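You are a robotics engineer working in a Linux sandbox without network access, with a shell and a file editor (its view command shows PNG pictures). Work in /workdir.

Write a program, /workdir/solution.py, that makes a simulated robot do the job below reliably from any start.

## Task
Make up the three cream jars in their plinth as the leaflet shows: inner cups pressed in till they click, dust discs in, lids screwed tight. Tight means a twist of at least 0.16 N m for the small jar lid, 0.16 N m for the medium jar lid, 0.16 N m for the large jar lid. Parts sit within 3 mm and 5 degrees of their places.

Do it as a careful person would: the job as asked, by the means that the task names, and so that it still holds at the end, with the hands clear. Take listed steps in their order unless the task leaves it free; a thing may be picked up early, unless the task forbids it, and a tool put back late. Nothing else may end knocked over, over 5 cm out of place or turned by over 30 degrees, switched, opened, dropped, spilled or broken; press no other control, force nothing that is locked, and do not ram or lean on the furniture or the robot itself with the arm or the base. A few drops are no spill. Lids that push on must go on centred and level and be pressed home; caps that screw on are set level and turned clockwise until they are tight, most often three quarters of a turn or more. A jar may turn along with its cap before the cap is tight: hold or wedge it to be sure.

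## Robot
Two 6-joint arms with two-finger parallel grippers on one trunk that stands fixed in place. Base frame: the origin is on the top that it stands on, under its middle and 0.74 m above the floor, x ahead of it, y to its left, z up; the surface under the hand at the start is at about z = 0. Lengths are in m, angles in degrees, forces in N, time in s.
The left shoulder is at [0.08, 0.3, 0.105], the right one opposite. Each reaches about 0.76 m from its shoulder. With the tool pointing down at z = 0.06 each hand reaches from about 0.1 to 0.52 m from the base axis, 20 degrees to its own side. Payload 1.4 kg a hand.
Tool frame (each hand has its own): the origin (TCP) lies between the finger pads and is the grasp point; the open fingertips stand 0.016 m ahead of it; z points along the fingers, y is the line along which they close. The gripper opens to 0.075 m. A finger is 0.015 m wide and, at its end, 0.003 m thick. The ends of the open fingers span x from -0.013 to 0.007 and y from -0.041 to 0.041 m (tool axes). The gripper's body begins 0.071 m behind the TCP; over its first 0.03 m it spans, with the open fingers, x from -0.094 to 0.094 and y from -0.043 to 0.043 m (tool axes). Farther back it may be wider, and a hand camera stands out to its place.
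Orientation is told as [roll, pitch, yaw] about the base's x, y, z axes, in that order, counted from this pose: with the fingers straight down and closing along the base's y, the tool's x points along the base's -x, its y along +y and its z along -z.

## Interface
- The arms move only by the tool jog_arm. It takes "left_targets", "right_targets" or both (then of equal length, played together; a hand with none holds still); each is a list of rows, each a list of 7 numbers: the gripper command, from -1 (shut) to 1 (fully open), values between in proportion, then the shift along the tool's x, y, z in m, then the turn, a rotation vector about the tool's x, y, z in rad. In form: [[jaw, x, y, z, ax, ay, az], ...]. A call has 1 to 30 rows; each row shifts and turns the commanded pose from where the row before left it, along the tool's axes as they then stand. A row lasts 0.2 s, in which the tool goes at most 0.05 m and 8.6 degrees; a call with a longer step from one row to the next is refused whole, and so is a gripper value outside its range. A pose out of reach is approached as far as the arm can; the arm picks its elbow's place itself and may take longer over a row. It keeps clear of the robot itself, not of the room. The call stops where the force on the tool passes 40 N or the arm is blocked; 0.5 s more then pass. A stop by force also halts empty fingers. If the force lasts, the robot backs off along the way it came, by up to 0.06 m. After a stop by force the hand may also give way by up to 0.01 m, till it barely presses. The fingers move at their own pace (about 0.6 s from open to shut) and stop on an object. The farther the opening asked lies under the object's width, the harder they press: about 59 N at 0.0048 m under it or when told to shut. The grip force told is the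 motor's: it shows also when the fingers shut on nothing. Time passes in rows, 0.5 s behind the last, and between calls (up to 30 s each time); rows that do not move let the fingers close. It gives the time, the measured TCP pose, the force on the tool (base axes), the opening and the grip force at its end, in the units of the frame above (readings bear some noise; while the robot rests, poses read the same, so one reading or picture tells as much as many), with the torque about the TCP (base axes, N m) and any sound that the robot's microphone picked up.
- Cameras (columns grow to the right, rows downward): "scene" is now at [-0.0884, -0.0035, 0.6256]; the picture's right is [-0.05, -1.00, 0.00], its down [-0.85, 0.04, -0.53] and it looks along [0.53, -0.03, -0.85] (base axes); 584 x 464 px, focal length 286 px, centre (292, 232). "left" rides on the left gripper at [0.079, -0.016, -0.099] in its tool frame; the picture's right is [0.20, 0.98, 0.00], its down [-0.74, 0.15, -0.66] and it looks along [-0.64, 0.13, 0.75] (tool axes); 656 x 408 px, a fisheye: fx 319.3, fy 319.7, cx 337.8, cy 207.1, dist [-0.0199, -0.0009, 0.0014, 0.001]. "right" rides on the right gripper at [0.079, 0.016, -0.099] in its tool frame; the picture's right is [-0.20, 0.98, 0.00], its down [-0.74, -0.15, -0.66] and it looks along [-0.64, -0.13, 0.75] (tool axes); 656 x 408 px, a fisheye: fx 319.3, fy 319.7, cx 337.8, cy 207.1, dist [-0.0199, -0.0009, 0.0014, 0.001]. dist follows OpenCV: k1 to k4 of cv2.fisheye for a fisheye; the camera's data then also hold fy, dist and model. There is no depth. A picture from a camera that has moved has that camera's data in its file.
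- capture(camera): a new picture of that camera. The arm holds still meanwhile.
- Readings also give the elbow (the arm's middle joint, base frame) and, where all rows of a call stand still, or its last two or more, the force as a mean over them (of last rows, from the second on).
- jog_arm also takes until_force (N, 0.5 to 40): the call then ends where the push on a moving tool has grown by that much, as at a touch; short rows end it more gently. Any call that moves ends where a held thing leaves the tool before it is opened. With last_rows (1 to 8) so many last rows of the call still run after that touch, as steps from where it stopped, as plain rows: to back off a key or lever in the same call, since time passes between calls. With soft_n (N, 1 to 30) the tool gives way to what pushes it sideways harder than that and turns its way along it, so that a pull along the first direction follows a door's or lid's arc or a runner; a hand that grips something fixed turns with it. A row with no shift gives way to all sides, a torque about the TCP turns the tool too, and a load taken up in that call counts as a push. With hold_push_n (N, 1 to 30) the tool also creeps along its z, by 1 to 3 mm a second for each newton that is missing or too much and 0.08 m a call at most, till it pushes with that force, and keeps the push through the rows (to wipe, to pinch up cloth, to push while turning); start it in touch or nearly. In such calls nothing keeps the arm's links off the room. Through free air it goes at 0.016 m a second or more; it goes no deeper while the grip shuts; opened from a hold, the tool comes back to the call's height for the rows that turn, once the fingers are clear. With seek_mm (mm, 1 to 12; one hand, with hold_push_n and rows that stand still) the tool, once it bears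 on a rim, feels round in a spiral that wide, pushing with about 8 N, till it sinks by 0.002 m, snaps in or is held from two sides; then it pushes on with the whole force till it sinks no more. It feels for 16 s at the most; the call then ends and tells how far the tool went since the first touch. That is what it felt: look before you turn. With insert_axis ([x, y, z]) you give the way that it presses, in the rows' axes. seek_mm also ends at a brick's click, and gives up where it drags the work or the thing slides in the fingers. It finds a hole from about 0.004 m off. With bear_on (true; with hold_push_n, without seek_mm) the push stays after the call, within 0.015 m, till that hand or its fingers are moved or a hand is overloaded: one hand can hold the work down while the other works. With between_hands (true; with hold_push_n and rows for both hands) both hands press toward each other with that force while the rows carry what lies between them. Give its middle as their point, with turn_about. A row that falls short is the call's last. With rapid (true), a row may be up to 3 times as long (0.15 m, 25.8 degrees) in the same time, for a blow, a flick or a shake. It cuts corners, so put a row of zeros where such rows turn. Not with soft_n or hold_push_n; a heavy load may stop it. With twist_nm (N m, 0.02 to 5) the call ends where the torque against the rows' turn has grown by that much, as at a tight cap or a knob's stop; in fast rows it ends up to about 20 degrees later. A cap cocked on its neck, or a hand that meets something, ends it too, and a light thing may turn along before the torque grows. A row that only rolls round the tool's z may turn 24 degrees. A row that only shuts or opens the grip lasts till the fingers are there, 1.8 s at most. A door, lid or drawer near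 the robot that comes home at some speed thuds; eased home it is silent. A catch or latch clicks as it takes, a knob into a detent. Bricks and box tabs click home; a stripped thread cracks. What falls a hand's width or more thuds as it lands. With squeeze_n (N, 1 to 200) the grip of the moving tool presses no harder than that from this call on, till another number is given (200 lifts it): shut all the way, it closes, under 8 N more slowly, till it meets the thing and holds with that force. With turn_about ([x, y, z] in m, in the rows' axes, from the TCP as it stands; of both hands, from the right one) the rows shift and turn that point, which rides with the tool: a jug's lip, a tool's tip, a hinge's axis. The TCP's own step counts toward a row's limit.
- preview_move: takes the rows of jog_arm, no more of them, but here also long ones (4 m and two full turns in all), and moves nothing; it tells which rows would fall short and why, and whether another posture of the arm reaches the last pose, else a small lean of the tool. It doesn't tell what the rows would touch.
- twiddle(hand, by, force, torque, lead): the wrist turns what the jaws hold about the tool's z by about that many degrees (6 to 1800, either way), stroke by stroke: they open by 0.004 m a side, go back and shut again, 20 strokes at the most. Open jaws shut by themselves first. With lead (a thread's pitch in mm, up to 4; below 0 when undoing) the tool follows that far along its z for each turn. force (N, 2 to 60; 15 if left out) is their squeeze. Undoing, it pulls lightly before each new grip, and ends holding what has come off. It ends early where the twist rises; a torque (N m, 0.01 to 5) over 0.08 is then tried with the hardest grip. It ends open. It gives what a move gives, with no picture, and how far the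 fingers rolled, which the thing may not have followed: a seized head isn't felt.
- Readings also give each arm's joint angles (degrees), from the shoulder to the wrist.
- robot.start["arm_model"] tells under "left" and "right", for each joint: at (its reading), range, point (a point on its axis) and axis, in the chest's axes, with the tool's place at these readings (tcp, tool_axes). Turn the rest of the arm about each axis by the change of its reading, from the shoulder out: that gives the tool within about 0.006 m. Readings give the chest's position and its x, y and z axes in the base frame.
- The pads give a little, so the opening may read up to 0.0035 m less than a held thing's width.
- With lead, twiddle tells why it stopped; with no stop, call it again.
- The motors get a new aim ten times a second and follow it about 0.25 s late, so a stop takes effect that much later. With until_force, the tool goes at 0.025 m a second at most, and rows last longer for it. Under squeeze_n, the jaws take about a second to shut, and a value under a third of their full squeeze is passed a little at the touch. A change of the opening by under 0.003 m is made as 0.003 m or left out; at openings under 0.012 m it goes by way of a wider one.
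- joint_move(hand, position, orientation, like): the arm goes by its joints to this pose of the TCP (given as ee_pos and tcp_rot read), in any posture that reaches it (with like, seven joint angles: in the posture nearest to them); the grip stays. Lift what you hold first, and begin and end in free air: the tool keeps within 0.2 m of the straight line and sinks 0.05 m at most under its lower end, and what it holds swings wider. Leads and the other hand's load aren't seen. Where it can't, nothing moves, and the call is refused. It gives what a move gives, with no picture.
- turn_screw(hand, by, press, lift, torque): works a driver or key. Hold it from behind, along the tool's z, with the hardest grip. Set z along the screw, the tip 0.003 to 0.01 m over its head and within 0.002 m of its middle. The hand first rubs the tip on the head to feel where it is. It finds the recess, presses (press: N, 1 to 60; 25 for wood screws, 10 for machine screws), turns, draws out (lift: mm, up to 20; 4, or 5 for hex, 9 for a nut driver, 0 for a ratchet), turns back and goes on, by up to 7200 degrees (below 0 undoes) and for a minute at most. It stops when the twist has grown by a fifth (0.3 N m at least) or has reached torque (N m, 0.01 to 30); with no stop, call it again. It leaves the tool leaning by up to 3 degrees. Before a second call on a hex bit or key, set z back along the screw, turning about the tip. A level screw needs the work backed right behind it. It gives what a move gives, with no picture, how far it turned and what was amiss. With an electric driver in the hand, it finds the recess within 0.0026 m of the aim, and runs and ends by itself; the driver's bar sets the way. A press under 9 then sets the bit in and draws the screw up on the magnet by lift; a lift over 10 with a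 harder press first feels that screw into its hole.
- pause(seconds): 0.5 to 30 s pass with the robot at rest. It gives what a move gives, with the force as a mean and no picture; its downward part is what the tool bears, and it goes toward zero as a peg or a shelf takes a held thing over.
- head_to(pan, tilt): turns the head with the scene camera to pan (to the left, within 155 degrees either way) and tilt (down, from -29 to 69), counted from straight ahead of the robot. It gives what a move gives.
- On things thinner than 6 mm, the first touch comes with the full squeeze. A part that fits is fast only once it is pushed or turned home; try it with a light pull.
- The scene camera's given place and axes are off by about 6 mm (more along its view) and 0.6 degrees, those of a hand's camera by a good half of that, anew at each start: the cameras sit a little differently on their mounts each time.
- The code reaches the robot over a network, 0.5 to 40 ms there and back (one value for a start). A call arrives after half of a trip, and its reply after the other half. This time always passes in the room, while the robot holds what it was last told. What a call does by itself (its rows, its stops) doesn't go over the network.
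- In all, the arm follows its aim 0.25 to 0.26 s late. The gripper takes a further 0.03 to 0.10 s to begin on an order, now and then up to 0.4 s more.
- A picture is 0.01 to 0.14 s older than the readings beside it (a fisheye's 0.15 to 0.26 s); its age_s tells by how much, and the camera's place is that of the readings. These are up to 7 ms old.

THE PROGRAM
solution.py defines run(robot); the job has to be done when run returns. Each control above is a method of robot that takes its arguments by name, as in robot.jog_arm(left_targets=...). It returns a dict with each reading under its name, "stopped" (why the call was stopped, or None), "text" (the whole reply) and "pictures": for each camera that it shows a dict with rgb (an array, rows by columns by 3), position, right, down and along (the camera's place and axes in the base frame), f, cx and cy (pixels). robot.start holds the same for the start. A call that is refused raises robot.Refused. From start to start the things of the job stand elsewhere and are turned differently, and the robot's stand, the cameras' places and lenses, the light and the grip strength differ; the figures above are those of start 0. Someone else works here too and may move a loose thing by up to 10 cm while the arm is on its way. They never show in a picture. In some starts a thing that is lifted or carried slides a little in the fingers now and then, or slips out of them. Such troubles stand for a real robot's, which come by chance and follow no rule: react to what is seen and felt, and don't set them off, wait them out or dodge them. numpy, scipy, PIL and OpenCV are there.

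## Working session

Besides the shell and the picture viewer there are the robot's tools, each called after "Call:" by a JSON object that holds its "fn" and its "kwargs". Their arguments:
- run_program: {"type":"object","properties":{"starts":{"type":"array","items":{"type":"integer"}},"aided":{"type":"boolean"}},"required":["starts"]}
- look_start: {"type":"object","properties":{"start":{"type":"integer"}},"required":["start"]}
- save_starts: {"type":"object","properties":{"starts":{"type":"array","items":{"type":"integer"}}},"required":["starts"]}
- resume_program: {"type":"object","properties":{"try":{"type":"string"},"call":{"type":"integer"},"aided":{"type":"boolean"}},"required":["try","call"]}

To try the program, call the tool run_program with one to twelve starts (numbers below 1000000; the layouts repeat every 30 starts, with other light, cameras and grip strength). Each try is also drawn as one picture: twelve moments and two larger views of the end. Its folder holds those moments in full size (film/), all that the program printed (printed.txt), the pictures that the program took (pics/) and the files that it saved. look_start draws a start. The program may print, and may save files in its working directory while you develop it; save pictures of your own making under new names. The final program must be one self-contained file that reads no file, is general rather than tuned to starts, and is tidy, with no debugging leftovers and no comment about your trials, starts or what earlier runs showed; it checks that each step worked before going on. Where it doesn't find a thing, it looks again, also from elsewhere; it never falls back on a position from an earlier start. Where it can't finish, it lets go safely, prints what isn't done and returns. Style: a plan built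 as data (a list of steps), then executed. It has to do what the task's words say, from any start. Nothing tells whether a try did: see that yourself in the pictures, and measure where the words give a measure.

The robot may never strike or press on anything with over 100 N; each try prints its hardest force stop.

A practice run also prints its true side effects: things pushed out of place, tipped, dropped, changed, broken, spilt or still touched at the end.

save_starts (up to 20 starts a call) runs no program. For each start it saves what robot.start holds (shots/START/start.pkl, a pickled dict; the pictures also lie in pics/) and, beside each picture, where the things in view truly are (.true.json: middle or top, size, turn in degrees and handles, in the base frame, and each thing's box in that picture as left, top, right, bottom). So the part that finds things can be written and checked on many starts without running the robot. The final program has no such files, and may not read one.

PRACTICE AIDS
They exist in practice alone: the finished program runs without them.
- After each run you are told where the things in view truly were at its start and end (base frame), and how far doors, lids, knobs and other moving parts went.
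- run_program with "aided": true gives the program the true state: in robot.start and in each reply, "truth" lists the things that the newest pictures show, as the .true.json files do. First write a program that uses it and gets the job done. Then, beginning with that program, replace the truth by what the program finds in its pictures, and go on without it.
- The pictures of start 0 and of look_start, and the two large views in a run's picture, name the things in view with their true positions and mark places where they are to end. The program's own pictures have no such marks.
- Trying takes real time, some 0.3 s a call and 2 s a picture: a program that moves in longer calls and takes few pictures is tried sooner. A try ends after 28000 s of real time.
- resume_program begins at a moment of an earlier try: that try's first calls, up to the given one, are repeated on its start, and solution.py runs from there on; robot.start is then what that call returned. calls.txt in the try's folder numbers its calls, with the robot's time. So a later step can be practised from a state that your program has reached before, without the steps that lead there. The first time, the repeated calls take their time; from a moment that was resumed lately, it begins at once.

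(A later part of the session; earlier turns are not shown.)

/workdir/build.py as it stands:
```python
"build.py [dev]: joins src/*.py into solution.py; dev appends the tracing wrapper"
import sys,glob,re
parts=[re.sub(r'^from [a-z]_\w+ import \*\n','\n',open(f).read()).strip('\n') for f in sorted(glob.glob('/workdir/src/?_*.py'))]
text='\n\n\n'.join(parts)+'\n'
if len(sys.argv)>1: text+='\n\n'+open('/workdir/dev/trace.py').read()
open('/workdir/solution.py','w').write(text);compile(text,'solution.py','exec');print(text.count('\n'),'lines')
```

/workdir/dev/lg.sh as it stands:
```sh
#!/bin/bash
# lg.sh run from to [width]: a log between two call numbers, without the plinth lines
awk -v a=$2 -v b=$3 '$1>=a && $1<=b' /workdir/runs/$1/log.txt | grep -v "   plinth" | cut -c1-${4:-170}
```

Call:
{"fn": "run_program", "kwargs": {"starts": [0,3,5,6,7,10,12,19,22,23,24,28], "aided": true}}

```text
start 0: the program ran to its end; ended at 1599 s after 1240 calls; force stops 0; side effects: none; picture: runs/030_start0/film.png
truly, at the start (base frame, m): small outer jar middle [0.176, 0.179, 0.023], turned 132.0 degrees; small dust disc middle [0.277, -0.178, 0.016], turned -53.0 degrees; medium outer jar middle [0.437, 0.176, 0.03], turned -159.0 degrees; medium dust disc middle [0.456, 0.05, 0.016], turned -158.0 degrees; large outer jar middle [0.272, 0.302, 0.031], turned -157.0 degrees; large dust disc middle [0.45, -0.161, 0.016], turned -65.0 degrees; small inner cup middle [0.454, 0.246, 0.025], turned 109.0 degrees; small jar lid middle [0.195, -0.305, 0.018], turned -171.0 degrees; medium inner cup middle [0.17, -0.059, 0.02], turned -12.0 degrees; medium jar lid middle [0.335, -0.281, 0.021], turned -90.0 degrees; large inner cup middle [0.195, -0.127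, 0.027], turned 0.0 degrees; large jar lid middle [0.43, -0.348, 0.019], turned 0.0 degrees; teal t-shirt middle [0.447, 0.518, 0.044], its own corners (two of the hem, then the upper outer ends) [[0.353, 0.509, 0.004], [0.457, 0.537, 0.002], [0.366, 0.389, 0.012], [0.378, 0.577, 0.001]], the middle of its top edge [0.557, 0.485, 0.004], 12% lying open; jar plinth middle [0.343, -0.005, 0.02], turned -90.0 degrees; kit board middle [0.345, -0.005, 0.004], turned -90.0 degrees; cream jar leaflet middle [0.612, 0.005, 0.133], turned -90.0 degrees
truly, at the end (base frame, m): small outer jar middle [0.348, 0.079, 0.041], turned -91.0 degrees; medium outer jar middle [0.348, 0.003, 0.044], turned 179.0 degrees; large outer jar middle [0.348, -0.081, 0.045], turned 90.0 degrees; large dust disc middle [0.348, -0.081, 0.072], turned 43.0 degrees; small jar lid middle [0.348, 0.079, 0.064], turned -147.0 degrees; medium jar lid middle [0.348, 0.003, 0.069], turned -121.0 degrees; large inner cup middle [0.348, -0.081, 0.049], turned 22.0 degrees; large jar lid middle [0.348, -0.081, 0.072], turned -30.0 degrees; teal t-shirt middle [0.447, 0.518, 0.044], its own corners (two of the hem, then the upper outer ends) [[0.353, 0.509, 0.004], [0.457, 0.537, 0.002], [0.366, 0.389, 0.012], [0.378, 0.577, 0.001]], the middle of its top edge [0.557, 0.485, 0.004], 12% lying open
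put in the medium outer jar: it slipped out of the fingers
press the large inner cup home: it has not clicked home
put in the medium inner cup: it slipped out of the fingers
put in the small dust disc: it slipped out of the fingers
put on the small jar lid: it is out of reach
put on the small jar lid: the fingers met something on the way down
put on the small jar lid: it slipped out of the fingers
All three jars are made up.
calls 1240 time 1599 real 2193

start 3: the program ran to its end; ended at 1575 s after 1333 calls; force stops 0; side effects: none; picture: runs/030_start3/film.png
truly, at the start (base frame, m): small outer jar middle [0.242, 0.212, 0.027], turned 124.0 degrees; small dust disc middle [0.156, -0.323, 0.008], turned 35.0 degrees; medium outer jar middle [0.44, 0.096, 0.03], turned 148.0 degrees; medium dust disc middle [0.455, -0.229, 0.016], turned -156.0 degrees; large outer jar middle [0.275, 0.1, 0.031], turned 86.0 degrees; large dust disc middle [0.434, -0.31, 0.016], turned -169.0 degrees; small inner cup middle [0.259, 0.006, 0.025], turned 34.0 degrees; small jar lid middle [0.26, -0.429, 0.021], turned 73.0 degrees; medium inner cup middle [0.23, -0.173, 0.028], turned 37.0 degrees; medium jar lid middle [0.507, -0.403, 0.017], turned -69.0 degrees; large inner cup middle [0.149, -0.089, 0.021], turned 88.0 degrees; large jar lid middle [0.376, -0.431, 0.021], turned 30.0 degrees; teal t-shirt middle [0.447, 0.418, 0.044], its own corners (two of the hem, then the upper outer ends) [[0.353, 0.409, 0.004], [0.457, 0.437, 0.002], [0.366, 0.289, 0.012], [0.378, 0.477, 0.001]], the middle of its top edge [0.557, 0.385, 0.004], 12% lying open; jar plinth middle [0.343, -0.105, 0.02], turned -90.0 degrees; kit board middle [0.345, -0.105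, 0.004], turned -90.0 degrees; cream jar leaflet middle [0.612, -0.103, 0.133], turned -90.0 degrees
truly, at the end (base frame, m): small outer jar middle [0.348, -0.021, 0.041], turned 90.0 degrees; medium outer jar middle [0.347, -0.097, 0.044], turned 0.0 degrees; medium dust disc middle [0.348, -0.097, 0.069], turned -153.0 degrees; large outer jar middle [0.347, -0.181, 0.045], turned 0.0 degrees; large dust disc middle [0.347, -0.18, 0.072], turned -164.0 degrees; small inner cup middle [0.348, -0.021, 0.045], turned 14.0 degrees; small jar lid middle [0.348, -0.021, 0.064], turned 83.0 degrees; medium jar lid middle [0.347, -0.097, 0.069], turned -126.0 degrees; large inner cup middle [0.347, -0.181, 0.049], turned 19.0 degrees; large jar lid middle [0.347, -0.181, 0.072], turned 153.0 degrees; teal t-shirt middle [0.447, 0.418, 0.044], its own corners (two of the hem, then the upper outer ends) [[0.353, 0.409, 0.004], [0.457, 0.437, 0.002], [0.366, 0.289, 0.012], [0.378, 0.477, 0.001]], the middle of its top edge [0.557, 0.385, 0.004], 12% lying open; jar plinth middle [0.343, -0.105, 0.02], turned -90.0 degrees; kit board middle [0.345, -0.105, 0.004], turned -90.0 degrees
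put in the large outer jar: it slipped out of the fingers
put in the large inner cup: it slipped out of the fingers
put in the medium inner cup: it slipped out of the fingers
put in the medium inner cup: the fingers met something on the way down
put in the large dust disc: it slipped out of the fingers
put on the large jar lid: it slipped out of the fingers
put on the large jar lid: the fingers met something on the way down
put on the large jar lid: it has slid askew in the fingers
All three jars are made up.
calls 1333 time 1575 real 2266

start 5: the program ran to its end; ended at 2036 s after 1964 calls; force stops 1, the hardest at 40 N; side effects: jars large lid is still touched; picture: runs/030_start5/film.png
truly, at the start (base frame, m): small outer jar middle [0.227, 0.223, 0.027], turned 21.0 degrees; small dust disc middle [0.145, 0.004, 0.008], turned -157.0 degrees; medium outer jar middle [0.438, -0.021, 0.03], turned 0.0 degrees; medium dust disc middle [0.343, -0.157, 0.016], turned -174.0 degrees; large outer jar middle [0.334, 0.314, 0.031], turned 139.0 degrees; large dust disc middle [0.428, -0.13, 0.016], turned -112.0 degrees; small inner cup middle [0.221, 0.127, 0.025], turned -76.0 degrees; small jar lid middle [0.213, -0.283, 0.019], turned 148.0 degrees; medium inner cup middle [0.185, -0.134, 0.023], turned -114.0 degrees; medium jar lid middle [0.462, -0.322, 0.013], turned -58.0 degrees; large inner cup middle [0.254, -0.058, 0.029], turned 26.0 degrees; large jar lid middle [0.388, -0.232, 0.021], turned 28.0 degrees; jar plinth middle [0.343, 0.045, 0.02], turned -90.0 degrees; kit board middle [0.345, 0.045, 0.004], turned -90.0 degrees; teal t-shirt middle [0.447, 0.568, 0.044], its own corners (two of the hem, then the upper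 outer ends) [[0.353, 0.559, 0.004], [0.457, 0.587, 0.002], [0.366, 0.439, 0.012], [0.378, 0.627, 0.001]], the middle of its top edge [0.557, 0.535, 0.004], 12% lying open; cream jar leaflet middle [0.62, 0.068, 0.133], turned -91.0 degrees
truly, at the end (base frame, m): small outer jar middle [0.349, 0.129, 0.041], turned 0.0 degrees; medium outer jar middle [0.349, 0.053, 0.044], turned 90.0 degrees; large outer jar middle [0.35, -0.031, 0.045], turned 90.0 degrees; large dust disc middle [0.35, -0.031, 0.072], turned -151.0 degrees; small jar lid middle [0.349, 0.129, 0.064], turned -173.0 degrees; medium jar lid middle [0.349, 0.053, 0.069], turned -36.0 degrees; large inner cup middle [0.35, -0.031, 0.049], turned -55.0 degrees; large jar lid middle [0.341, -0.037, 0.094], turned 80.0 degrees; jar plinth middle [0.345, 0.045, 0.02], turned -90.0 degrees; kit board middle [0.346, 0.045, 0.004], turned -90.0 degrees; cream jar leaflet middle [0.62, 0.068, 0.133], turned -91.0 degrees; teal t-shirt middle [0.447, 0.568, 0.044], its own corners (two of the hem, then the upper outer ends) [[0.353, 0.559, 0.004], [0.457, 0.587, 0.002], [0.366, 0.439, 0.012], [0.378, 0.627, 0.001]], the middle of its top edge [0.557, 0.535, 0.004], 12% lying open
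put in the medium outer jar: it slipped out of the fingers
put in the medium outer jar: it slipped out of the fingers
put in the medium inner cup: it slipped out of the fingers
put in the medium dust disc: it slipped out of the fingers
put on the large jar lid: the fingers met something on the way down
put on the large jar lid: it slipped out of the fingers
put on the large jar lid: it does not go in
put on the large jar lid: it has slid askew in the fingers
arm, reads, *a, **k)
  File "solution.py", line 796, in follow
    return self.jog(steps, **options)
           ~~~~~~~~^^^^^^^^^^^^^^^^^^
  File "solution.py", line 755, in jog
    reply = self.take(self.robot.jog_arm(**self.targets(steps[first:first + 30]), **options))
                      ~~~~~~~~~~~~~~~~~~^^^^^^^^^^^^^^^^^^^^^^^^^^^^^^^^^^^^^^^^^^^^^^^^^^^^
  File "solution.py", line 2329, in g
    if s.n > s.most or _time.time() - _T0 > 3600: raise SystemExit('too many calls')
                                                  ^^^^^^^^^^^^^^^^^^^^^^^^^^^^^^^^^^
SystemExit: too many calls

calls 1965 time 2036 real 3601

start 6: the program ran to its end; ended at 1579 s after 1299 calls; force stops 0; side effects: none; picture: runs/030_start6/film.png
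truly, at the start (base frame, m): small outer jar middle [0.089, 0.1, 0.019], turned -51.0 degrees; small dust disc middle [0.131, -0.128, 0.008], turned -102.0 degrees; medium outer jar middle [0.461, 0.052, 0.03], turned -98.0 degrees; medium dust disc middle [0.44, -0.057, 0.016], turned 9.0 degrees; large outer jar middle [0.377, 0.177, 0.031], turned -18.0 degrees; large dust disc middle [0.4, -0.225, 0.016], turned 173.0 degrees; small inner cup middle [0.249, 0.031, 0.025], turned -90.0 degrees; small jar lid middle [0.251, -0.399, 0.018], turned 94.0 degrees; medium inner cup middle [0.12, -0.038, 0.02], turned 127.0 degrees; medium jar lid middle [0.32, -0.413, 0.017], turned -116.0 degrees; large inner cup middle [0.192, -0.224, 0.026], turned 128.0 degrees; large jar lid middle [0.419, -0.405, 0.018], turned -73.0 degrees; teal t-shirt middle [0.447, 0.468, 0.044], its own corners (two of the hem, then the upper outer ends) [[0.353, 0.459, 0.004], [0.457, 0.487, 0.002], [0.366, 0.339, 0.012], [0.378, 0.527, 0.001]], the middle of its top edge [0.557, 0.435, 0.004], 12% lying open; jar plinth middle [0.343, -0.055, 0.02], turned -90.0 degrees; kit board middle [0.345, -0.055, 0.004], turned -90.0 degrees; cream jar leaflet middle [0.612, -0.051, 0.133], turned -90.0 degrees
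truly, at the end (base frame, m): small outer jar middle [0.348, 0.028, 0.041], turned 0.0 degrees; medium outer jar middle [0.348, -0.047, 0.044], turned 179.0 degrees; medium dust disc middle [0.348, -0.047, 0.069], turned 47.0 degrees; large outer jar middle [0.348, -0.131, 0.045], turned 179.0 degrees; large dust disc middle [0.347, -0.132, 0.072], turned -153.0 degrees; small jar lid middle [0.348, 0.028, 0.064], turned -132.0 degrees; medium inner cup middle [0.348, -0.047, 0.047], turned 82.0 degrees; medium jar lid middle [0.348, -0.047, 0.069], turned -116.0 degrees; large inner cup middle [0.348, -0.131, 0.049], turned 71.0 degrees; large jar lid middle [0.348, -0.131, 0.072], turned -103.0 degrees; teal t-shirt middle [0.447, 0.468, 0.044], its own corners (two of the hem, then the upper outer ends) [[0.353, 0.459, 0.004], [0.457, 0.487, 0.002], [0.366, 0.339, 0.012], [0.378, 0.527, 0.001]], the middle of its top edge [0.557, 0.435, 0.004], 12% lying open
put in the small outer jar: it slipped out of the fingers
put in the large inner cup: it slipped out of the fingers
put in the small dust disc: it slipped out of the fingers
put on the small jar lid: it slipped out of the fingers
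All three jars are made up.
calls 1299 time 1579 real 2271

start 7: the program ran to its end; ended at 1579 s after 1280 calls; force stops 0; side effects: none; picture: runs/030_start7/film.png
truly, at the start (base frame, m): small outer jar middle [0.258, 0.301, 0.027], turned 4.0 degrees; small dust disc middle [0.094, -0.155, 0.008], turned 112.0 degrees; medium outer jar middle [0.435, 0.18, 0.03], turned 25.0 degrees; medium dust disc middle [0.331, -0.143, 0.016], turned 0.0 degrees; large outer jar middle [0.25, 0.435, 0.023], turned 39.0 degrees; large dust disc middle [0.471, -0.04, 0.016], turned -177.0 degrees; small inner cup middle [0.222, 0.149, 0.025], turned -70.0 degrees; small jar lid middle [0.23, -0.214, 0.021], turned -14.0 degrees; medium inner cup middle [0.238, 0.013, 0.028], turned 85.0 degrees; medium jar lid middle [0.444, -0.248, 0.021], turned 117.0 degrees; large inner cup middle [0.112, -0.05, 0.021], turned 87.0 degrees; large jar lid middle [0.354, -0.311, 0.017], turned -16.0 degrees; jar plinth middle [0.343, 0.045, 0.02], turned -90.0 degrees; kit board middle [0.345, 0.045, 0.004], turned -90.0 degrees; teal t-shirt middle [0.447, 0.568, 0.044], its own corners (two of the hem, then the upper outer ends) [[0.353, 0.559, 0.004], [0.457, 0.587, 0.002], [0.366, 0.439, 0.012], [0.378, 0.627, 0.001]], the middle of its top edge [0.557, 0.535, 0.004], 12% lying open; cream jar leaflet middle [0.608, 0.045, 0.133], turned -90.0 degrees
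truly, at the end (base frame, m): small outer jar middle [0.348, 0.129, 0.041], turned 0.0 degrees; medium outer jar middle [0.349, 0.053, 0.044], turned 0.0 degrees; large outer jar middle [0.348, -0.031, 0.045], turned 180.0 degrees; large dust disc middle [0.348, -0.031, 0.072], turned -142.0 degrees; small jar lid middle [0.348, 0.129, 0.064], turned -30.0 degrees; medium jar lid middle [0.349, 0.053, 0.069], turned 88.0 degrees; large inner cup middle [0.348, -0.031, 0.049], turned 168.0 degrees; large jar lid middle [0.348, -0.031, 0.072], turned -12.0 degrees; teal t-shirt middle [0.447, 0.568, 0.044], its own corners (two of the hem, then the upper outer ends) [[0.353, 0.559, 0.004], [0.457, 0.587, 0.002], [0.366, 0.439, 0.012], [0.378, 0.627, 0.001]], the middle of its top edge [0.557, 0.535, 0.004], 12% lying open
put in the medium outer jar: it slipped out of the fingers
put in the small inner cup: it slipped out of the fingers
put in the large dust disc: it slipped out of the fingers
put on the large jar lid: it slipped out of the fingers
put on the large jar lid: it slipped out of the fingers
All three jars are made up.
calls 1280 time 1579 real 2268

start 10: the program ran to its end; ended at 1259 s after 985 calls; force stops 0; side effects: none; picture: runs/030_start10/film.png
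truly, at the start (base frame, m): small outer jar middle [0.201, 0.147, 0.027], turned 1.0 degrees; small dust disc middle [0.102, -0.118, 0.008], turned -89.0 degrees; medium outer jar middle [0.374, 0.206, 0.03], turned 47.0 degrees; medium dust disc middle [0.277, -0.224, 0.016], turned 165.0 degrees; large outer jar middle [0.255, 0.389, 0.023], turned 114.0 degrees; large dust disc middle [0.404, -0.169, 0.016], turned -69.0 degrees; small inner cup middle [0.199, 0.081, 0.025], turned -90.0 degrees; small jar lid middle [0.172, -0.309, 0.021], turned -161.0 degrees; medium inner cup middle [0.184, 0.019, 0.028], turned -26.0 degrees; medium jar lid middle [0.276, -0.329, 0.021], turned -77.0 degrees; large inner cup middle [-0.017, -0.121, 0.021], turned 23.0 degrees; large jar lid middle [0.419, -0.315, 0.021], turned 79.0 degrees; teal t-shirt middle [0.397, 0.518, 0.044], its own corners (two of the hem, then the upper outer ends) [[0.303, 0.509, 0.004], [0.407, 0.537, 0.002], [0.316, 0.389, 0.012], [0.328, 0.577, 0.001]], the middle of its top edge [0.507, 0.485, 0.004], 12% lying open; jar plinth middle [0.293, -0.005, 0.02], turned -90.0 degrees; cream jar leaflet middle [0.555, 0.005, 0.133], turned -89.0 degrees; kit board middle [0.295, -0.005, 0.004], turned -90.0 degrees
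truly, at the end (base frame, m): small outer jar middle [0.298, 0.079, 0.041], turned 90.0 degrees; medium outer jar middle [0.298, 0.003, 0.044], turned -91.0 degrees; medium dust disc middle [0.298, 0.003, 0.069], turned -169.0 degrees; large outer jar middle [0.298, -0.081, 0.045], turned -1.0 degrees; large dust disc middle [0.297, -0.081, 0.072], turned -142.0 degrees; small jar lid middle [0.298, 0.079, 0.064], turned -178.0 degrees; medium inner cup middle [0.298, 0.003, 0.047], turned -7.0 degrees; medium jar lid middle [0.298, 0.003, 0.069], turned -107.0 degrees; large inner cup middle [0.298, -0.081, 0.049], turned -119.0 degrees; large jar lid middle [0.298, -0.081, 0.072], turned 48.0 degrees; teal t-shirt middle [0.397, 0.518, 0.044], its own corners (two of the hem, then the upper outer ends) [[0.303, 0.509, 0.004], [0.407, 0.537, 0.002], [0.316, 0.389, 0.012], [0.328, 0.577, 0.001]], the middle of its top edge [0.507, 0.485, 0.004], 12% lying open
put in the medium outer jar: it slipped out of the fingers
put in the large dust disc: it slipped out of the fingers
put in the medium dust disc: it does not sit right
put on the small jar lid: it slipped out of the fingers
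All three jars are made up.
calls 985 time 1259 real 1901

start 12: the program ran to its end; ended at 1829 s after 1462 calls; force stops 0; side effects: none; picture: runs/030_start12/film.png
truly, at the start (base frame, m): small outer jar middle [0.247, 0.223, 0.027], turned -52.0 degrees; small dust disc middle [0.14, -0.138, 0.008], turned 107.0 degrees; medium outer jar middle [0.434, 0.071, 0.03], turned 74.0 degrees; medium dust disc middle [0.433, -0.038, 0.016], turned 109.0 degrees; large outer jar middle [0.238, 0.361, 0.031], turned -30.0 degrees; large dust disc middle [0.413, -0.157, 0.016], turned -37.0 degrees; small inner cup middle [0.448, 0.288, 0.025], turned -101.0 degrees; small jar lid middle [0.281, -0.212, 0.021], turned -5.0 degrees; medium inner cup middle [0.176, -0.048, 0.02], turned 23.0 degrees; medium jar lid middle [0.522, -0.281, 0.013], turned 59.0 degrees; large inner cup middle [0.155, 0.075, 0.021], turned -91.0 degrees; large jar lid middle [0.398, -0.353, 0.013], turned 45.0 degrees; jar plinth middle [0.343, 0.045, 0.02], turned -90.0 degrees; kit board middle [0.345, 0.045, 0.004], turned -90.0 degrees; teal t-shirt middle [0.447, 0.568, 0.044], its own corners (two of the hem, then the upper outer ends) [[0.353, 0.559, 0.004], [0.457, 0.587, 0.002], [0.366, 0.439, 0.012], [0.378, 0.627, 0.001]], the middle of its top edge [0.557, 0.535, 0.004], 12% lying open; cream jar leaflet middle [0.608, 0.075, 0.133], turned -89.0 degrees
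truly, at the end (base frame, m): small outer jar middle [0.348, 0.129, 0.041], turned -1.0 degrees; medium outer jar middle [0.347, 0.053, 0.044], turned 90.0 degrees; medium dust disc middle [0.348, 0.052, 0.069], turned 132.0 degrees; large outer jar middle [0.348, -0.031, 0.045], turned -90.0 degrees; small jar lid middle [0.348, 0.129, 0.064], turned -17.0 degrees; medium inner cup middle [0.347, 0.053, 0.047], turned 49.0 degrees; medium jar lid middle [0.712, -0.262, 0.025], turned 21.0 degrees; large jar lid middle [0.348, -0.031, 0.072], turned 28.0 degrees; teal t-shirt middle [0.447, 0.568, 0.044], its own corners (two of the hem, then the upper outer ends) [[0.353, 0.559, 0.004], [0.457, 0.587, 0.002], [0.366, 0.439, 0.012], [0.378, 0.627, 0.001]], the middle of its top edge [0.557, 0.535, 0.004], 12% lying open
put in the large outer jar: it slipped out of the fingers
put in the small outer jar: it slipped out of the fingers
put in the small inner cup: it slipped out of the fingers
put in the small dust disc: it slipped out of the fingers
put on the medium jar lid: it slipped out of the fingers
put on the medium jar lid: it is nowhere to be seen
put on the medium jar lid: it is nowhere to be seen
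put on the medium jar lid: it is nowhere to be seen
put on the medium jar lid: it is nowhere to be seen
put on the medium jar lid: it is nowhere to be seen
put on the medium jar lid: it is nowhere to be seen
put on the medium jar lid: it is nowhere to be seen
put on the medium jar lid: it is nowhere to be seen
put on the medium jar lid: it is nowhere to be seen
put on the medium jar lid: it is nowhere to be seen
put on the medium jar lid: it is nowhere to be seen
put on the medium jar lid: it is nowhere to be seen
put on the medium jar lid: it is nowhere to be seen
put on the medium jar lid: it is nowhere to be seen
Not done: put on the medium jar lid; screw the medium jar lid tight
calls 1462 time 1820 real 2412

start 19: the program ran to its end; ended at 1216 s after 978 calls; force stops 1, the hardest at 52 N; side effects: none; picture: runs/030_start19/film.png
truly, at the start (base frame, m): small outer jar middle [0.219, 0.366, 0.027], turned -33.0 degrees; small dust disc middle [0.267, 0.02, 0.016], turned -97.0 degrees; medium outer jar middle [0.444, 0.341, 0.03], turned -157.0 degrees; medium dust disc middle [0.439, 0.046, 0.016], turned -129.0 degrees; large outer jar middle [0.31, 0.419, 0.031], turned -120.0 degrees; large dust disc middle [0.333, -0.03, 0.016], turned -99.0 degrees; small inner cup middle [0.166, 0.218, 0.014], turned -92.0 degrees; small jar lid middle [0.295, -0.116, 0.021], turned 60.0 degrees; medium inner cup middle [0.249, 0.155, 0.028], turned -90.0 degrees; medium jar lid middle [0.35, -0.201, 0.018], turned -41.0 degrees; large inner cup middle [0.178, 0.108, 0.021], turned -5.0 degrees; large jar lid middle [0.456, -0.199, 0.019], turned 77.0 degrees; jar plinth middle [0.343, 0.145, 0.02], turned -90.0 degrees; kit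 board middle [0.345, 0.145, 0.004], turned -90.0 degrees; cream jar leaflet middle [0.615, 0.119, 0.133], turned -92.0 degrees; teal t-shirt middle [0.447, 0.668, 0.044], its own corners (two of the hem, then the upper outer ends) [[0.353, 0.659, 0.004], [0.457, 0.687, 0.002], [0.366, 0.539, 0.012], [0.378, 0.727, 0.001]], the middle of its top edge [0.557, 0.635, 0.004], 12% lying open
truly, at the end (base frame, m): small outer jar middle [0.348, 0.229, 0.041], turned -91.0 degrees; medium outer jar middle [0.348, 0.153, 0.044], turned 180.0 degrees; large outer jar middle [0.348, 0.069, 0.045], turned -90.0 degrees; large dust disc middle [0.333, -0.03, 0.016], turned -99.0 degrees; small jar lid middle [0.348, 0.229, 0.064], turned -32.0 degrees; medium jar lid middle [0.348, 0.153, 0.069], turned -49.0 degrees; large inner cup middle [0.105, 0.045, 0.023], turned 103.0 degrees; large jar lid middle [0.456, -0.199, 0.019], turned 77.0 degrees; jar plinth middle [0.343, 0.145, 0.02], turned -90.0 degrees; teal t-shirt middle [0.447, 0.668, 0.044], its own corners (two of the hem, then the upper outer ends) [[0.353, 0.659, 0.004], [0.457, 0.687, 0.002], [0.366, 0.539, 0.012], [0.378, 0.727, 0.001]], the middle of its top edge [0.557, 0.635, 0.004], 12% lying open; kit board middle [0.345, 0.145, 0.004], turned -90.0 degrees
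put in the large outer jar: it slipped out of the fingers
put in the large inner cup: it slipped out of the fingers
put in the large inner cup: no hand can get at it
put in the large inner cup: no hand can get at it
put in the large inner cup: no hand can get at it
put in the large inner cup: no hand can get at it
put in the large inner cup: no hand can get at it
put in the large inner cup: no hand can get at it
put in the large inner cup: no hand can get at it
put in the large inner cup: no hand can get at it
put in the large inner cup: no hand can get at it
put in the small dust disc: it slipped out of the fingers
put on the medium jar lid: it slipped out of the fingers
put in the large inner cup: no hand can get at it
put in the large inner cup: no hand can get at it
put in the large inner cup: no hand can get at it
put in the large inner cup: no hand can get at it
put in the large inner cup: no hand can get at it
Not done: put in the large inner cup; press the large inner cup home; put in the large dust disc; put on the large jar lid; screw the large jar lid tight
calls 978 time 1216 real 1685

start 22: the program ran to its end; ended at 1419 s after 1111 calls; force stops 0; side effects: none; picture: runs/030_start22/film.png
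truly, at the start (base frame, m): small outer jar middle [0.218, 0.109, 0.027], turned -155.0 degrees; small dust disc middle [0.097, -0.062, 0.008], turned 167.0 degrees; medium outer jar middle [0.45, 0.151, 0.03], turned -12.0 degrees; medium dust disc middle [0.385, -0.229, 0.016], turned -86.0 degrees; large outer jar middle [0.267, 0.225, 0.031], turned -176.0 degrees; large dust disc middle [0.445, -0.066, 0.016], turned -12.0 degrees; small inner cup middle [0.392, 0.273, 0.025], turned 89.0 degrees; small jar lid middle [0.308, -0.325, 0.021], turned -108.0 degrees; medium inner cup middle [0.162, -0.029, 0.018], turned -95.0 degrees; medium jar lid middle [0.499, -0.344, 0.018], turned -174.0 degrees; large inner cup middle [0.258, -0.181, 0.029], turned -14.0 degrees; large jar lid middle [0.336, -0.436, 0.013], turned 26.0 degrees; teal t-shirt middle [0.447, 0.468, 0.044], its own corners (two of the hem, then the upper outer ends) [[0.353, 0.459, 0.004], [0.457, 0.487, 0.002], [0.366, 0.339, 0.012], [0.378, 0.527, 0.001]], the middle of its top edge [0.557, 0.435, 0.004], 12% lying open; jar plinth middle [0.343, -0.055, 0.02], turned -90.0 degrees; kit board middle [0.345, -0.055, 0.004], turned -90.0 degrees; cream jar leaflet middle [0.601, -0.086, 0.133], turned -89.0 degrees
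truly, at the end (base frame, m): small outer jar middle [0.348, 0.029, 0.041], turned -91.0 degrees; small dust disc middle [0.348, 0.029, 0.064], turned 168.0 degrees; medium outer jar middle [0.348, -0.047, 0.044], turned 0.0 degrees; large outer jar middle [0.348, -0.131, 0.045], turned 179.0 degrees; small jar lid middle [0.348, 0.029, 0.064], turned -85.0 degrees; medium jar lid middle [0.348, -0.047, 0.069], turned 156.0 degrees; large jar lid middle [0.348, -0.131, 0.072], turned -5.0 degrees; teal t-shirt middle [0.447, 0.468, 0.044], its own corners (two of the hem, then the upper outer ends) [[0.353, 0.459, 0.004], [0.457, 0.487, 0.002], [0.366, 0.339, 0.012], [0.378, 0.527, 0.001]], the middle of its top edge [0.557, 0.435, 0.004], 12% lying open
put in the medium outer jar: it slipped out of the fingers
put in the medium inner cup: it slipped out of the fingers
put in the small dust disc: it slipped out of the fingers
put on the small jar lid: it slipped out of the fingers
All three jars are made up.
calls 1111 time 1419 real 2026

start 23: the program ran to its end; ended at 1298 s after 975 calls; force stops 1, the hardest at 62 N; side effects: none; picture: runs/030_start23/film.png
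truly, at the start (base frame, m): small outer jar middle [0.288, 0.301, 0.023], turned 63.0 degrees; small dust disc middle [0.198, -0.216, 0.013], turned 119.0 degrees; medium outer jar middle [0.412, 0.13, 0.03], turned -110.0 degrees; medium dust disc middle [0.429, -0.079, 0.016], turned 86.0 degrees; large outer jar middle [0.191, 0.178, 0.029], turned -88.0 degrees; large dust disc middle [0.419, -0.245, 0.016], turned 54.0 degrees; small inner cup middle [0.251, 0.07, 0.025], turned -5.0 degrees; small jar lid middle [0.259, -0.369, 0.021], turned 82.0 degrees; medium inner cup middle [0.121, -0.081, 0.02], turned 61.0 degrees; medium jar lid middle [0.326, -0.29, 0.021], turned -177.0 degrees; large inner cup middle [0.212, -0.027, 0.029], turned -46.0 degrees; large jar lid middle [0.392, -0.478, 0.013], turned -117.0 degrees; teal t-shirt middle [0.447, 0.468, 0.044], its own corners (two of the hem, then the upper outer ends) [[0.353, 0.459, 0.004], [0.457, 0.487, 0.002], [0.366, 0.339, 0.012], [0.378, 0.527, 0.001]], the middle of its top edge [0.557, 0.435, 0.004], 12% lying open; jar plinth middle [0.343, -0.055, 0.02], turned -90.0 degrees; kit board middle [0.345, -0.055, 0.004], turned -90.0 degrees; cream jar leaflet middle [0.614, -0.076, 0.133], turned -90.0 degrees
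truly, at the end (base frame, m): small outer jar middle [0.348, 0.029, 0.041], turned -1.0 degrees; medium outer jar middle [0.348, -0.047, 0.044], turned 179.0 degrees; medium dust disc middle [0.348, -0.047, 0.069], turned -18.0 degrees; large outer jar middle [0.347, -0.131, 0.045], turned -90.0 degrees; large dust disc middle [0.419, -0.245, 0.016], turned 54.0 degrees; small jar lid middle [0.348, 0.029, 0.064], turned -129.0 degrees; medium inner cup middle [0.348, -0.047, 0.047], turned -65.0 degrees; medium jar lid middle [0.348, -0.047, 0.069], turned 144.0 degrees; large inner cup middle [0.103, -0.182, 0.022], turned 53.0 degrees; large jar lid middle [0.392, -0.478, 0.013], turned -117.0 degrees; teal t-shirt middle [0.447, 0.468, 0.044], its own corners (two of the hem, then the upper outer ends) [[0.353, 0.459, 0.004], [0.457, 0.487, 0.002], [0.366, 0.339, 0.012], [0.378, 0.527, 0.001]], the middle of its top edge [0.557, 0.435, 0.004], 12% lying open
put in the large outer jar: it slipped out of the fingers
put in the large inner cup: it slipped out of the fingers
put in the large inner cup: no hand can get at it
put in the large inner cup: no hand can get at it
put in the large inner cup: no hand can get at it
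put in the large inner cup: no hand can get at it
put in the large inner cup: no hand can get at it
put in the large inner cup: no hand can get at it
put in the large inner cup: no hand can get at it
put in the large inner cup: no hand can get at it
put in the large inner cup: no hand can get at it
put in the small dust disc: it slipped out of the fingers
put on the small jar lid: it slipped out of the fingers
put in the large inner cup: no hand can get at it
put in the large inner cup: no hand can get at it
put in the large inner cup: no hand can get at it
put in the large inner cup: no hand can get at it
put in the large inner cup: no hand can get at it
Not done: put in the large inner cup; press the large inner cup home; put in the large dust disc; put on the large jar lid; screw the large jar lid tight
calls 975 time 1298 real 1808

start 24: the program ran to its end; ended at 1466 s after 1165 calls; force stops 0; side effects: none; picture: runs/030_start24/film.png
truly, at the start (base frame, m): small outer jar middle [0.076, 0.098, 0.019], turned 117.0 degrees; small dust disc middle [0.097, -0.169, 0.008], turned -29.0 degrees; medium outer jar middle [0.311, 0.135, 0.03], turned -35.0 degrees; medium dust disc middle [0.281, -0.243, 0.016], turned 0.0 degrees; large outer jar middle [0.262, 0.226, 0.031], turned -159.0 degrees; large dust disc middle [0.407, 0.095, 0.016], turned -36.0 degrees; small inner cup middle [0.18, 0.02, 0.025], turned -83.0 degrees; small jar lid middle [0.177, -0.345, 0.021], turned 140.0 degrees; medium inner cup middle [0.09, -0.013, 0.02], turned -112.0 degrees; medium jar lid middle [0.362, -0.349, 0.021], turned -46.0 degrees; large inner cup middle [0.179, -0.247, 0.029], turned 76.0 degrees; large jar lid middle [0.48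, -0.347, 0.013], turned -78.0 degrees; teal t-shirt middle [0.397, 0.468, 0.044], its own corners (two of the hem, then the upper outer ends) [[0.303, 0.459, 0.004], [0.407, 0.487, 0.002], [0.316, 0.339, 0.012], [0.328, 0.527, 0.001]], the middle of its top edge [0.507, 0.435, 0.004], 12% lying open; jar plinth middle [0.293, -0.055, 0.02], turned -90.0 degrees; kit board middle [0.295, -0.055, 0.004], turned -90.0 degrees; cream jar leaflet middle [0.563, -0.036, 0.133], turned -90.0 degrees
truly, at the end (base frame, m): small outer jar middle [0.298, 0.029, 0.041], turned -1.0 degrees; small dust disc middle [0.298, 0.029, 0.064], turned -51.0 degrees; medium outer jar middle [0.298, -0.046, 0.044], turned -90.0 degrees; medium dust disc middle [0.299, -0.047, 0.069], turned 51.0 degrees; large outer jar middle [0.298, -0.131, 0.045], turned 0.0 degrees; small inner cup middle [0.298, 0.029, 0.045], turned -12.0 degrees; small jar lid middle [0.298, 0.029, 0.064], turned 180.0 degrees; medium inner cup middle [0.298, -0.046, 0.047], turned 57.0 degrees; medium jar lid middle [0.298, -0.046, 0.069], turned -64.0 degrees; large jar lid middle [0.298, -0.131, 0.072], turned -118.0 degrees; teal t-shirt middle [0.397, 0.468, 0.044], its own corners (two of the hem, then the upper outer ends) [[0.303, 0.459, 0.004], [0.407, 0.487, 0.002], [0.316, 0.339, 0.012], [0.328, 0.527, 0.001]], the middle of its top edge [0.507, 0.435, 0.004], 12% lying open
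put in the large outer jar: it does not come down on the bench
put in the small outer jar: it slipped out of the fingers
put in the medium inner cup: it slipped out of the fingers
put in the small dust disc: it slipped out of the fingers
put on the medium jar lid: it slipped out of the fingers
All three jars are made up.
calls 1165 time 1466 real 2147

start 28: the program ran to its end; ended at 1749 s after 1308 calls; force stops 0; side effects: none; picture: runs/030_start28/film.png
truly, at the start (base frame, m): small outer jar middle [0.183, 0.25, 0.023], turned 129.0 degrees; small dust disc middle [0.255, -0.078, 0.016], turned -34.0 degrees; medium outer jar middle [0.408, 0.246, 0.03], turned 79.0 degrees; medium dust disc middle [0.465, -0.099, 0.016], turned -178.0 degrees; large outer jar middle [0.303, 0.294, 0.031], turned 165.0 degrees; large dust disc middle [0.461, -0.001, 0.016], turned 31.0 degrees; small inner cup middle [0.243, 0.151, 0.025], turned -59.0 degrees; small jar lid middle [0.261, -0.3, 0.018], turned -107.0 degrees; medium inner cup middle [0.147, -0.101, 0.02], turned 60.0 degrees; medium jar lid middle [0.526, -0.233, 0.013], turned -162.0 degrees; large inner cup middle [0.119, 0.036, 0.021], turned 75.0 degrees; large jar lid middle [0.4, -0.356, 0.013], turned -140.0 degrees; jar plinth middle [0.343, 0.045, 0.02], turned -90.0 degrees; kit board middle [0.345, 0.045, 0.004], turned -90.0 degrees; cream jar leaflet middle [0.615, 0.11, 0.133], turned -90.0 degrees; teal t-shirt middle [0.447, 0.568, 0.044], its own corners (two of the hem, then the upper outer ends) [[0.353, 0.559, 0.004], [0.457, 0.587, 0.002], [0.366, 0.439, 0.012], [0.378, 0.627, 0.001]], the middle of its top edge [0.557, 0.535, 0.004], 12% lying open
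truly, at the end (base frame, m): small outer jar middle [0.348, 0.129, 0.041], turned 89.0 degrees; medium outer jar middle [0.348, 0.053, 0.044], turned 0.0 degrees; large outer jar middle [0.347, -0.031, 0.045], turned 180.0 degrees; small jar lid middle [0.348, 0.129, 0.064], turned -66.0 degrees; medium jar lid middle [0.348, 0.053, 0.069], turned 169.0 degrees; large jar lid middle [0.347, -0.031, 0.072], turned -134.0 degrees; teal t-shirt middle [0.447, 0.568, 0.044], its own corners (two of the hem, then the upper outer ends) [[0.353, 0.559, 0.004], [0.457, 0.587, 0.002], [0.366, 0.439, 0.012], [0.378, 0.627, 0.001]], the middle of its top edge [0.557, 0.535, 0.004], 12% lying open
put in the medium outer jar: it slipped out of the fingers
put in the medium outer jar: no hand can get at it
put in the medium outer jar: no hand can get at it
put in the medium outer jar: no hand can get at it
put in the medium outer jar: no hand can get at it
put in the small outer jar: the fingers met something on the way down
put in the medium outer jar: no hand can get at it
put in the medium outer jar: no hand can get at it
put in the medium outer jar: no hand can get at it
put in the medium outer jar: no hand can get at it
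put in the medium outer jar: no hand can get at it
put in the large dust disc: it slipped out of the fingers
put on the large jar lid: it slipped out of the fingers
put in the medium inner cup: it slipped out of the fingers
put in the medium inner cup: the fingers met something on the way down
put in the medium inner cup: no hand can get at it
put in the medium inner cup: no hand can get at it
All three jars are made up.
calls 1308 time 1749 real 2284
```

```bash
cd /workdir; python3 build.py; for r in 19 23 5; do echo "== $r"; grep -n "passed\|force on the tool" runs/030_start$r/log.txt | grep -v "changed by" | cut -c1-220; done; grep -n "DROPPED" runs/030_start19/log.txt runs/030_start23/log.txt runs/030_start5/log.txt runs/030_start28/log.txt | cut -c1-140
```

```text
2315 lines
== 19
329:667 806    ! jog_arm stopped in row 2 (left hand): the force on the tool passed its limit at 52  [] {'until_force': 10}
== 23
323:581 766    ! jog_arm stopped in row 2 (right hand): the force on the tool passed its limit at 62 [] {'until_force': 10}
== 5
323:776 927    ! jog_arm stopped in row 1 (left hand): the force on the tool passed its limit at 40  [] {'squeeze_n': 15}
runs/030_start19/log.txt:36:76 107 DROPPED large outer jar [368.6 175.5 138.4]
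runs/030_start19/log.txt:131:327 378 DROPPED large inner cup [330.9  72.  157.2]
runs/030_start19/log.txt:316:647 775 DROPPED small dust disc [344.9 106.1 135.9]
runs/030_start19/log.txt:401:832 1001 DROPPED medium jar lid [ 322.2 -185.5  134.3]
runs/030_start23/log.txt:40:73 113 DROPPED large outer jar [174.1 109.5 138. ]
runs/030_start23/log.txt:139:300 385 DROPPED large inner cup [ 308.4 -117.1  148.5]
runs/030_start23/log.txt:306:553 712 DROPPED small dust disc [367.6  -6.9 149.5]
runs/030_start23/log.txt:362:682 868 DROPPED small jar lid [ 340.2 -288.1  143.7]
runs/030_start5/log.txt:64:159 212 DROPPED medium outer jar [ 83.2 -47.7 128.6]
runs/030_start5/log.txt:160:400 490 DROPPED medium inner cup [ 230.7 -116.2  155.8]
runs/030_start5/log.txt:275:653 773 DROPPED medium dust disc [259.2 -42.6 135.6]
runs/030_start5/log.txt:453:1095 1348 DROPPED large jar lid [ 372.2 -221.5  139.1]
runs/030_start28/log.txt:60:111 155 DROPPED medium outer jar [368.1 191.8 133. ]
runs/030_start28/log.txt:238:414 545 DROPPED large dust disc [445.2 -51.3 138.5]
runs/030_start28/log.txt:361:688 891 DROPPED large jar lid [ 417.8 -298.8  138.3]
runs/030_start28/log.txt:457:929 1194 DROPPED medium inner cup [151.   -8.8 144.4]
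```

```bash
cd /workdir && for r in 19 23; do n=$(grep "DROPPED large inner" runs/030_start$r/log.txt | head -1 | cut -d' ' -f1); bash dev/lg.sh 030_start$r $n $((n+60)) 190 | head -32; echo; done
```

```text
327 378 DROPPED large inner cup [330.9  72.  157.2]
328 379   lose TROUBLE it slipped out of the fingers
328 379   travel TROUBLE it slipped out of the fingers
328 379   line_up TROUBLE it slipped out of the fingers
332 384   seated cup None None s0.47/53  TRUE [105.  45.  23.] t87 y103.0 [-0.008, 0.053]
335 386   survey ['sdisc', 'mdisc'] none ['lcup']
337 398  overview small inner cup [176.7 225.7  16.7] t94; large inner cup [113.6  51.   23.6] t89; small jar lid [ 303.5 -111.1   22.3] t5; medium jar lid [ 359.4 -197.7   16.7] t12; large 
337 398   choose large inner cup [113.6  51.   23.6] t89 ['left'] None
340 407   survey ['mcup', 'lcup'] none []
340 407   choose large inner cup [115.1  53.5  21.7] t87 ['left'] None
340 407   make_room TROUBLE no hand can get at it
342 414   choose large inner cup [115.1  53.5  21.7] t87 ['left'] None
345 420   survey ['mcup', 'lcup'] none []
345 420   choose large inner cup [115.3  53.9  22. ] t86 ['left'] None
345 420   make_room TROUBLE no hand can get at it
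347 426   choose large inner cup [115.3  53.9  22. ] t86 ['left'] None
350 432   survey ['mcup', 'lcup'] none []
350 432   choose large inner cup [115.1  54.   22.1] t86 ['left'] None
350 432   make_room TROUBLE no hand can get at it
352 437   choose large inner cup [115.1  54.   22.1] t86 ['left'] None
355 444   survey ['mcup', 'lcup'] none []
355 444   choose large inner cup [115.2  53.9  21.9] t86 ['left'] None
355 444   make_room TROUBLE no hand can get at it
355 444 FAILED put in the large inner cup real 566
355 444 STEP put in the medium inner cup
355 444   choose medium inner cup [261.9 162.4  26.5] t2 ['left'] ('left', 'pitch 0', 0.057999999999999996)
358 448   survey ['mcup', 'sdisc'] none []
358 448   choose medium inner cup [260.6 162.9  27.4] t1 ['left'] ('left', 'pitch 0', 0.057999999999999996)
363 452   poise True medium inner cup [261.2 161.9  26.7] t2 s0.88/125  TRUE [249. 155.  28.] t0 y-90.0 [0.008, 0.048]
368 459   shut l p[259.7 161.2  53.3] ff10.4 q6 6 room 24 F[-0.54, -0.35, 0.83] M0.02 w38.0
372 462   grip True s0.74/94 [-1.5  1.  48.5] [-0.1 -0.3] w38.0
377 466   grip True s0.80/101 [-1.7  0.9 49.1] [-0.4 -0.1] w38.0

300 385 DROPPED large inner cup [ 308.4 -117.1  148.5]
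301 386   lose TROUBLE it slipped out of the fingers
301 386   travel TROUBLE it slipped out of the fingers
301 386   line_up TROUBLE it slipped out of the fingers
305 390   survey ['mdisc', 'ldisc', 'mlid'] none ['lcup']
307 402  overview large inner cup [ 103.3 -186.4   23.5] t89; small dust disc [ 197.5 -220.3   14.4] t24; small jar lid [ 260.1 -371.    20.7] t2; large jar lid [ 393.3 -481.2   12.9] t2
307 402   choose large inner cup [ 103.3 -186.4   23.5] t89 ['right'] None
310 409   survey ['mcup', 'lcup', 'sdisc'] none []
310 409   choose large inner cup [ 100.1 -190.    23.1] t87 ['right'] None
310 409   make_room TROUBLE no hand can get at it
312 416   choose large inner cup [ 100.1 -190.    23.1] t87 ['right'] None
315 421   survey ['mcup', 'lcup', 'sdisc'] none []
315 421   choose large inner cup [ 100.5 -190.    22.9] t87 ['right'] None
315 421   make_room TROUBLE no hand can get at it
317 426   choose large inner cup [ 100.5 -190.    22.9] t87 ['right'] None
320 432   survey ['mcup', 'lcup', 'sdisc'] none []
320 432   choose large inner cup [ 100.6 -189.9   23. ] t87 ['right'] None
320 432   make_room TROUBLE no hand can get at it
322 437   choose large inner cup [ 100.6 -189.9   23. ] t87 ['right'] None
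325 443   survey ['mcup', 'lcup', 'sdisc'] none []
325 443   choose large inner cup [ 101.9 -187.8   21.3] t87 ['right'] ('right', 'pitch 90', 0.06)
327 445   DISALLOWED right [  90.8 -171.6   30. ] right hand would fall short: row 5, 6 (row 5: the arm would meet the robot's body; short by 0.009 m and 6.0 degrees; no clear posture reache
327 445   choose large inner cup [ 101.9 -187.8   21.3] t87 ['right'] None
327 445   make_room TROUBLE no hand can get at it
327 445 FAILED put in the large inner cup real 548
327 445 STEP put in the medium inner cup
327 445   choose medium inner cup [119.9 -85.8  16.1] t0 ['right'] ('right', 'pitch 0', 0.057999999999999996)
331 449   survey ['mcup'] none []
331 449   choose medium inner cup [117.9 -87.7  17.7] t1 ['right'] ('right', 'pitch 0', 0.057999999999999996)
336 454   poise True medium inner cup [117.6 -87.8  16.4] t1 s0.81/113  TRUE [121. -81.  20.] t0 y61.0 [0.0, 0.04]
339 459   shut r p[116.8 -87.2  42.4] ff8.7 q6 6 room 19 F[0.12, 0.51, 1.21] M0.01 w37.9
343 462   grip True s0.66/84 [-0.4 -0.4 47.1] [-0.1  0. ] w37.9
```

```bash
cd /workdir; ls; wc -l src/*.py; ls runs | tail -20
```

```text
bak
build.py
dev
ov.py
ov2.py
pics
runs
shots
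solution.py
src
start0
   103 src/a_math.py
   269 src/b_shapes.py
   187 src/c_vision.py
   287 src/d_arm.py
   122 src/e_bench.py
   267 src/f_search.py
   256 src/g_moves.py
   213 src/h_grasps.py
   282 src/i_cell.py
   320 src/j_steps.py
  2306 total
029_start14
029_start16
029_start19
029_start2
029_start22
029_start23
029_start4
029_start8
030_start0
030_start10
030_start12
030_start19
030_start22
030_start23
030_start24
030_start28
030_start3
030_start5
030_start6
030_start7
```

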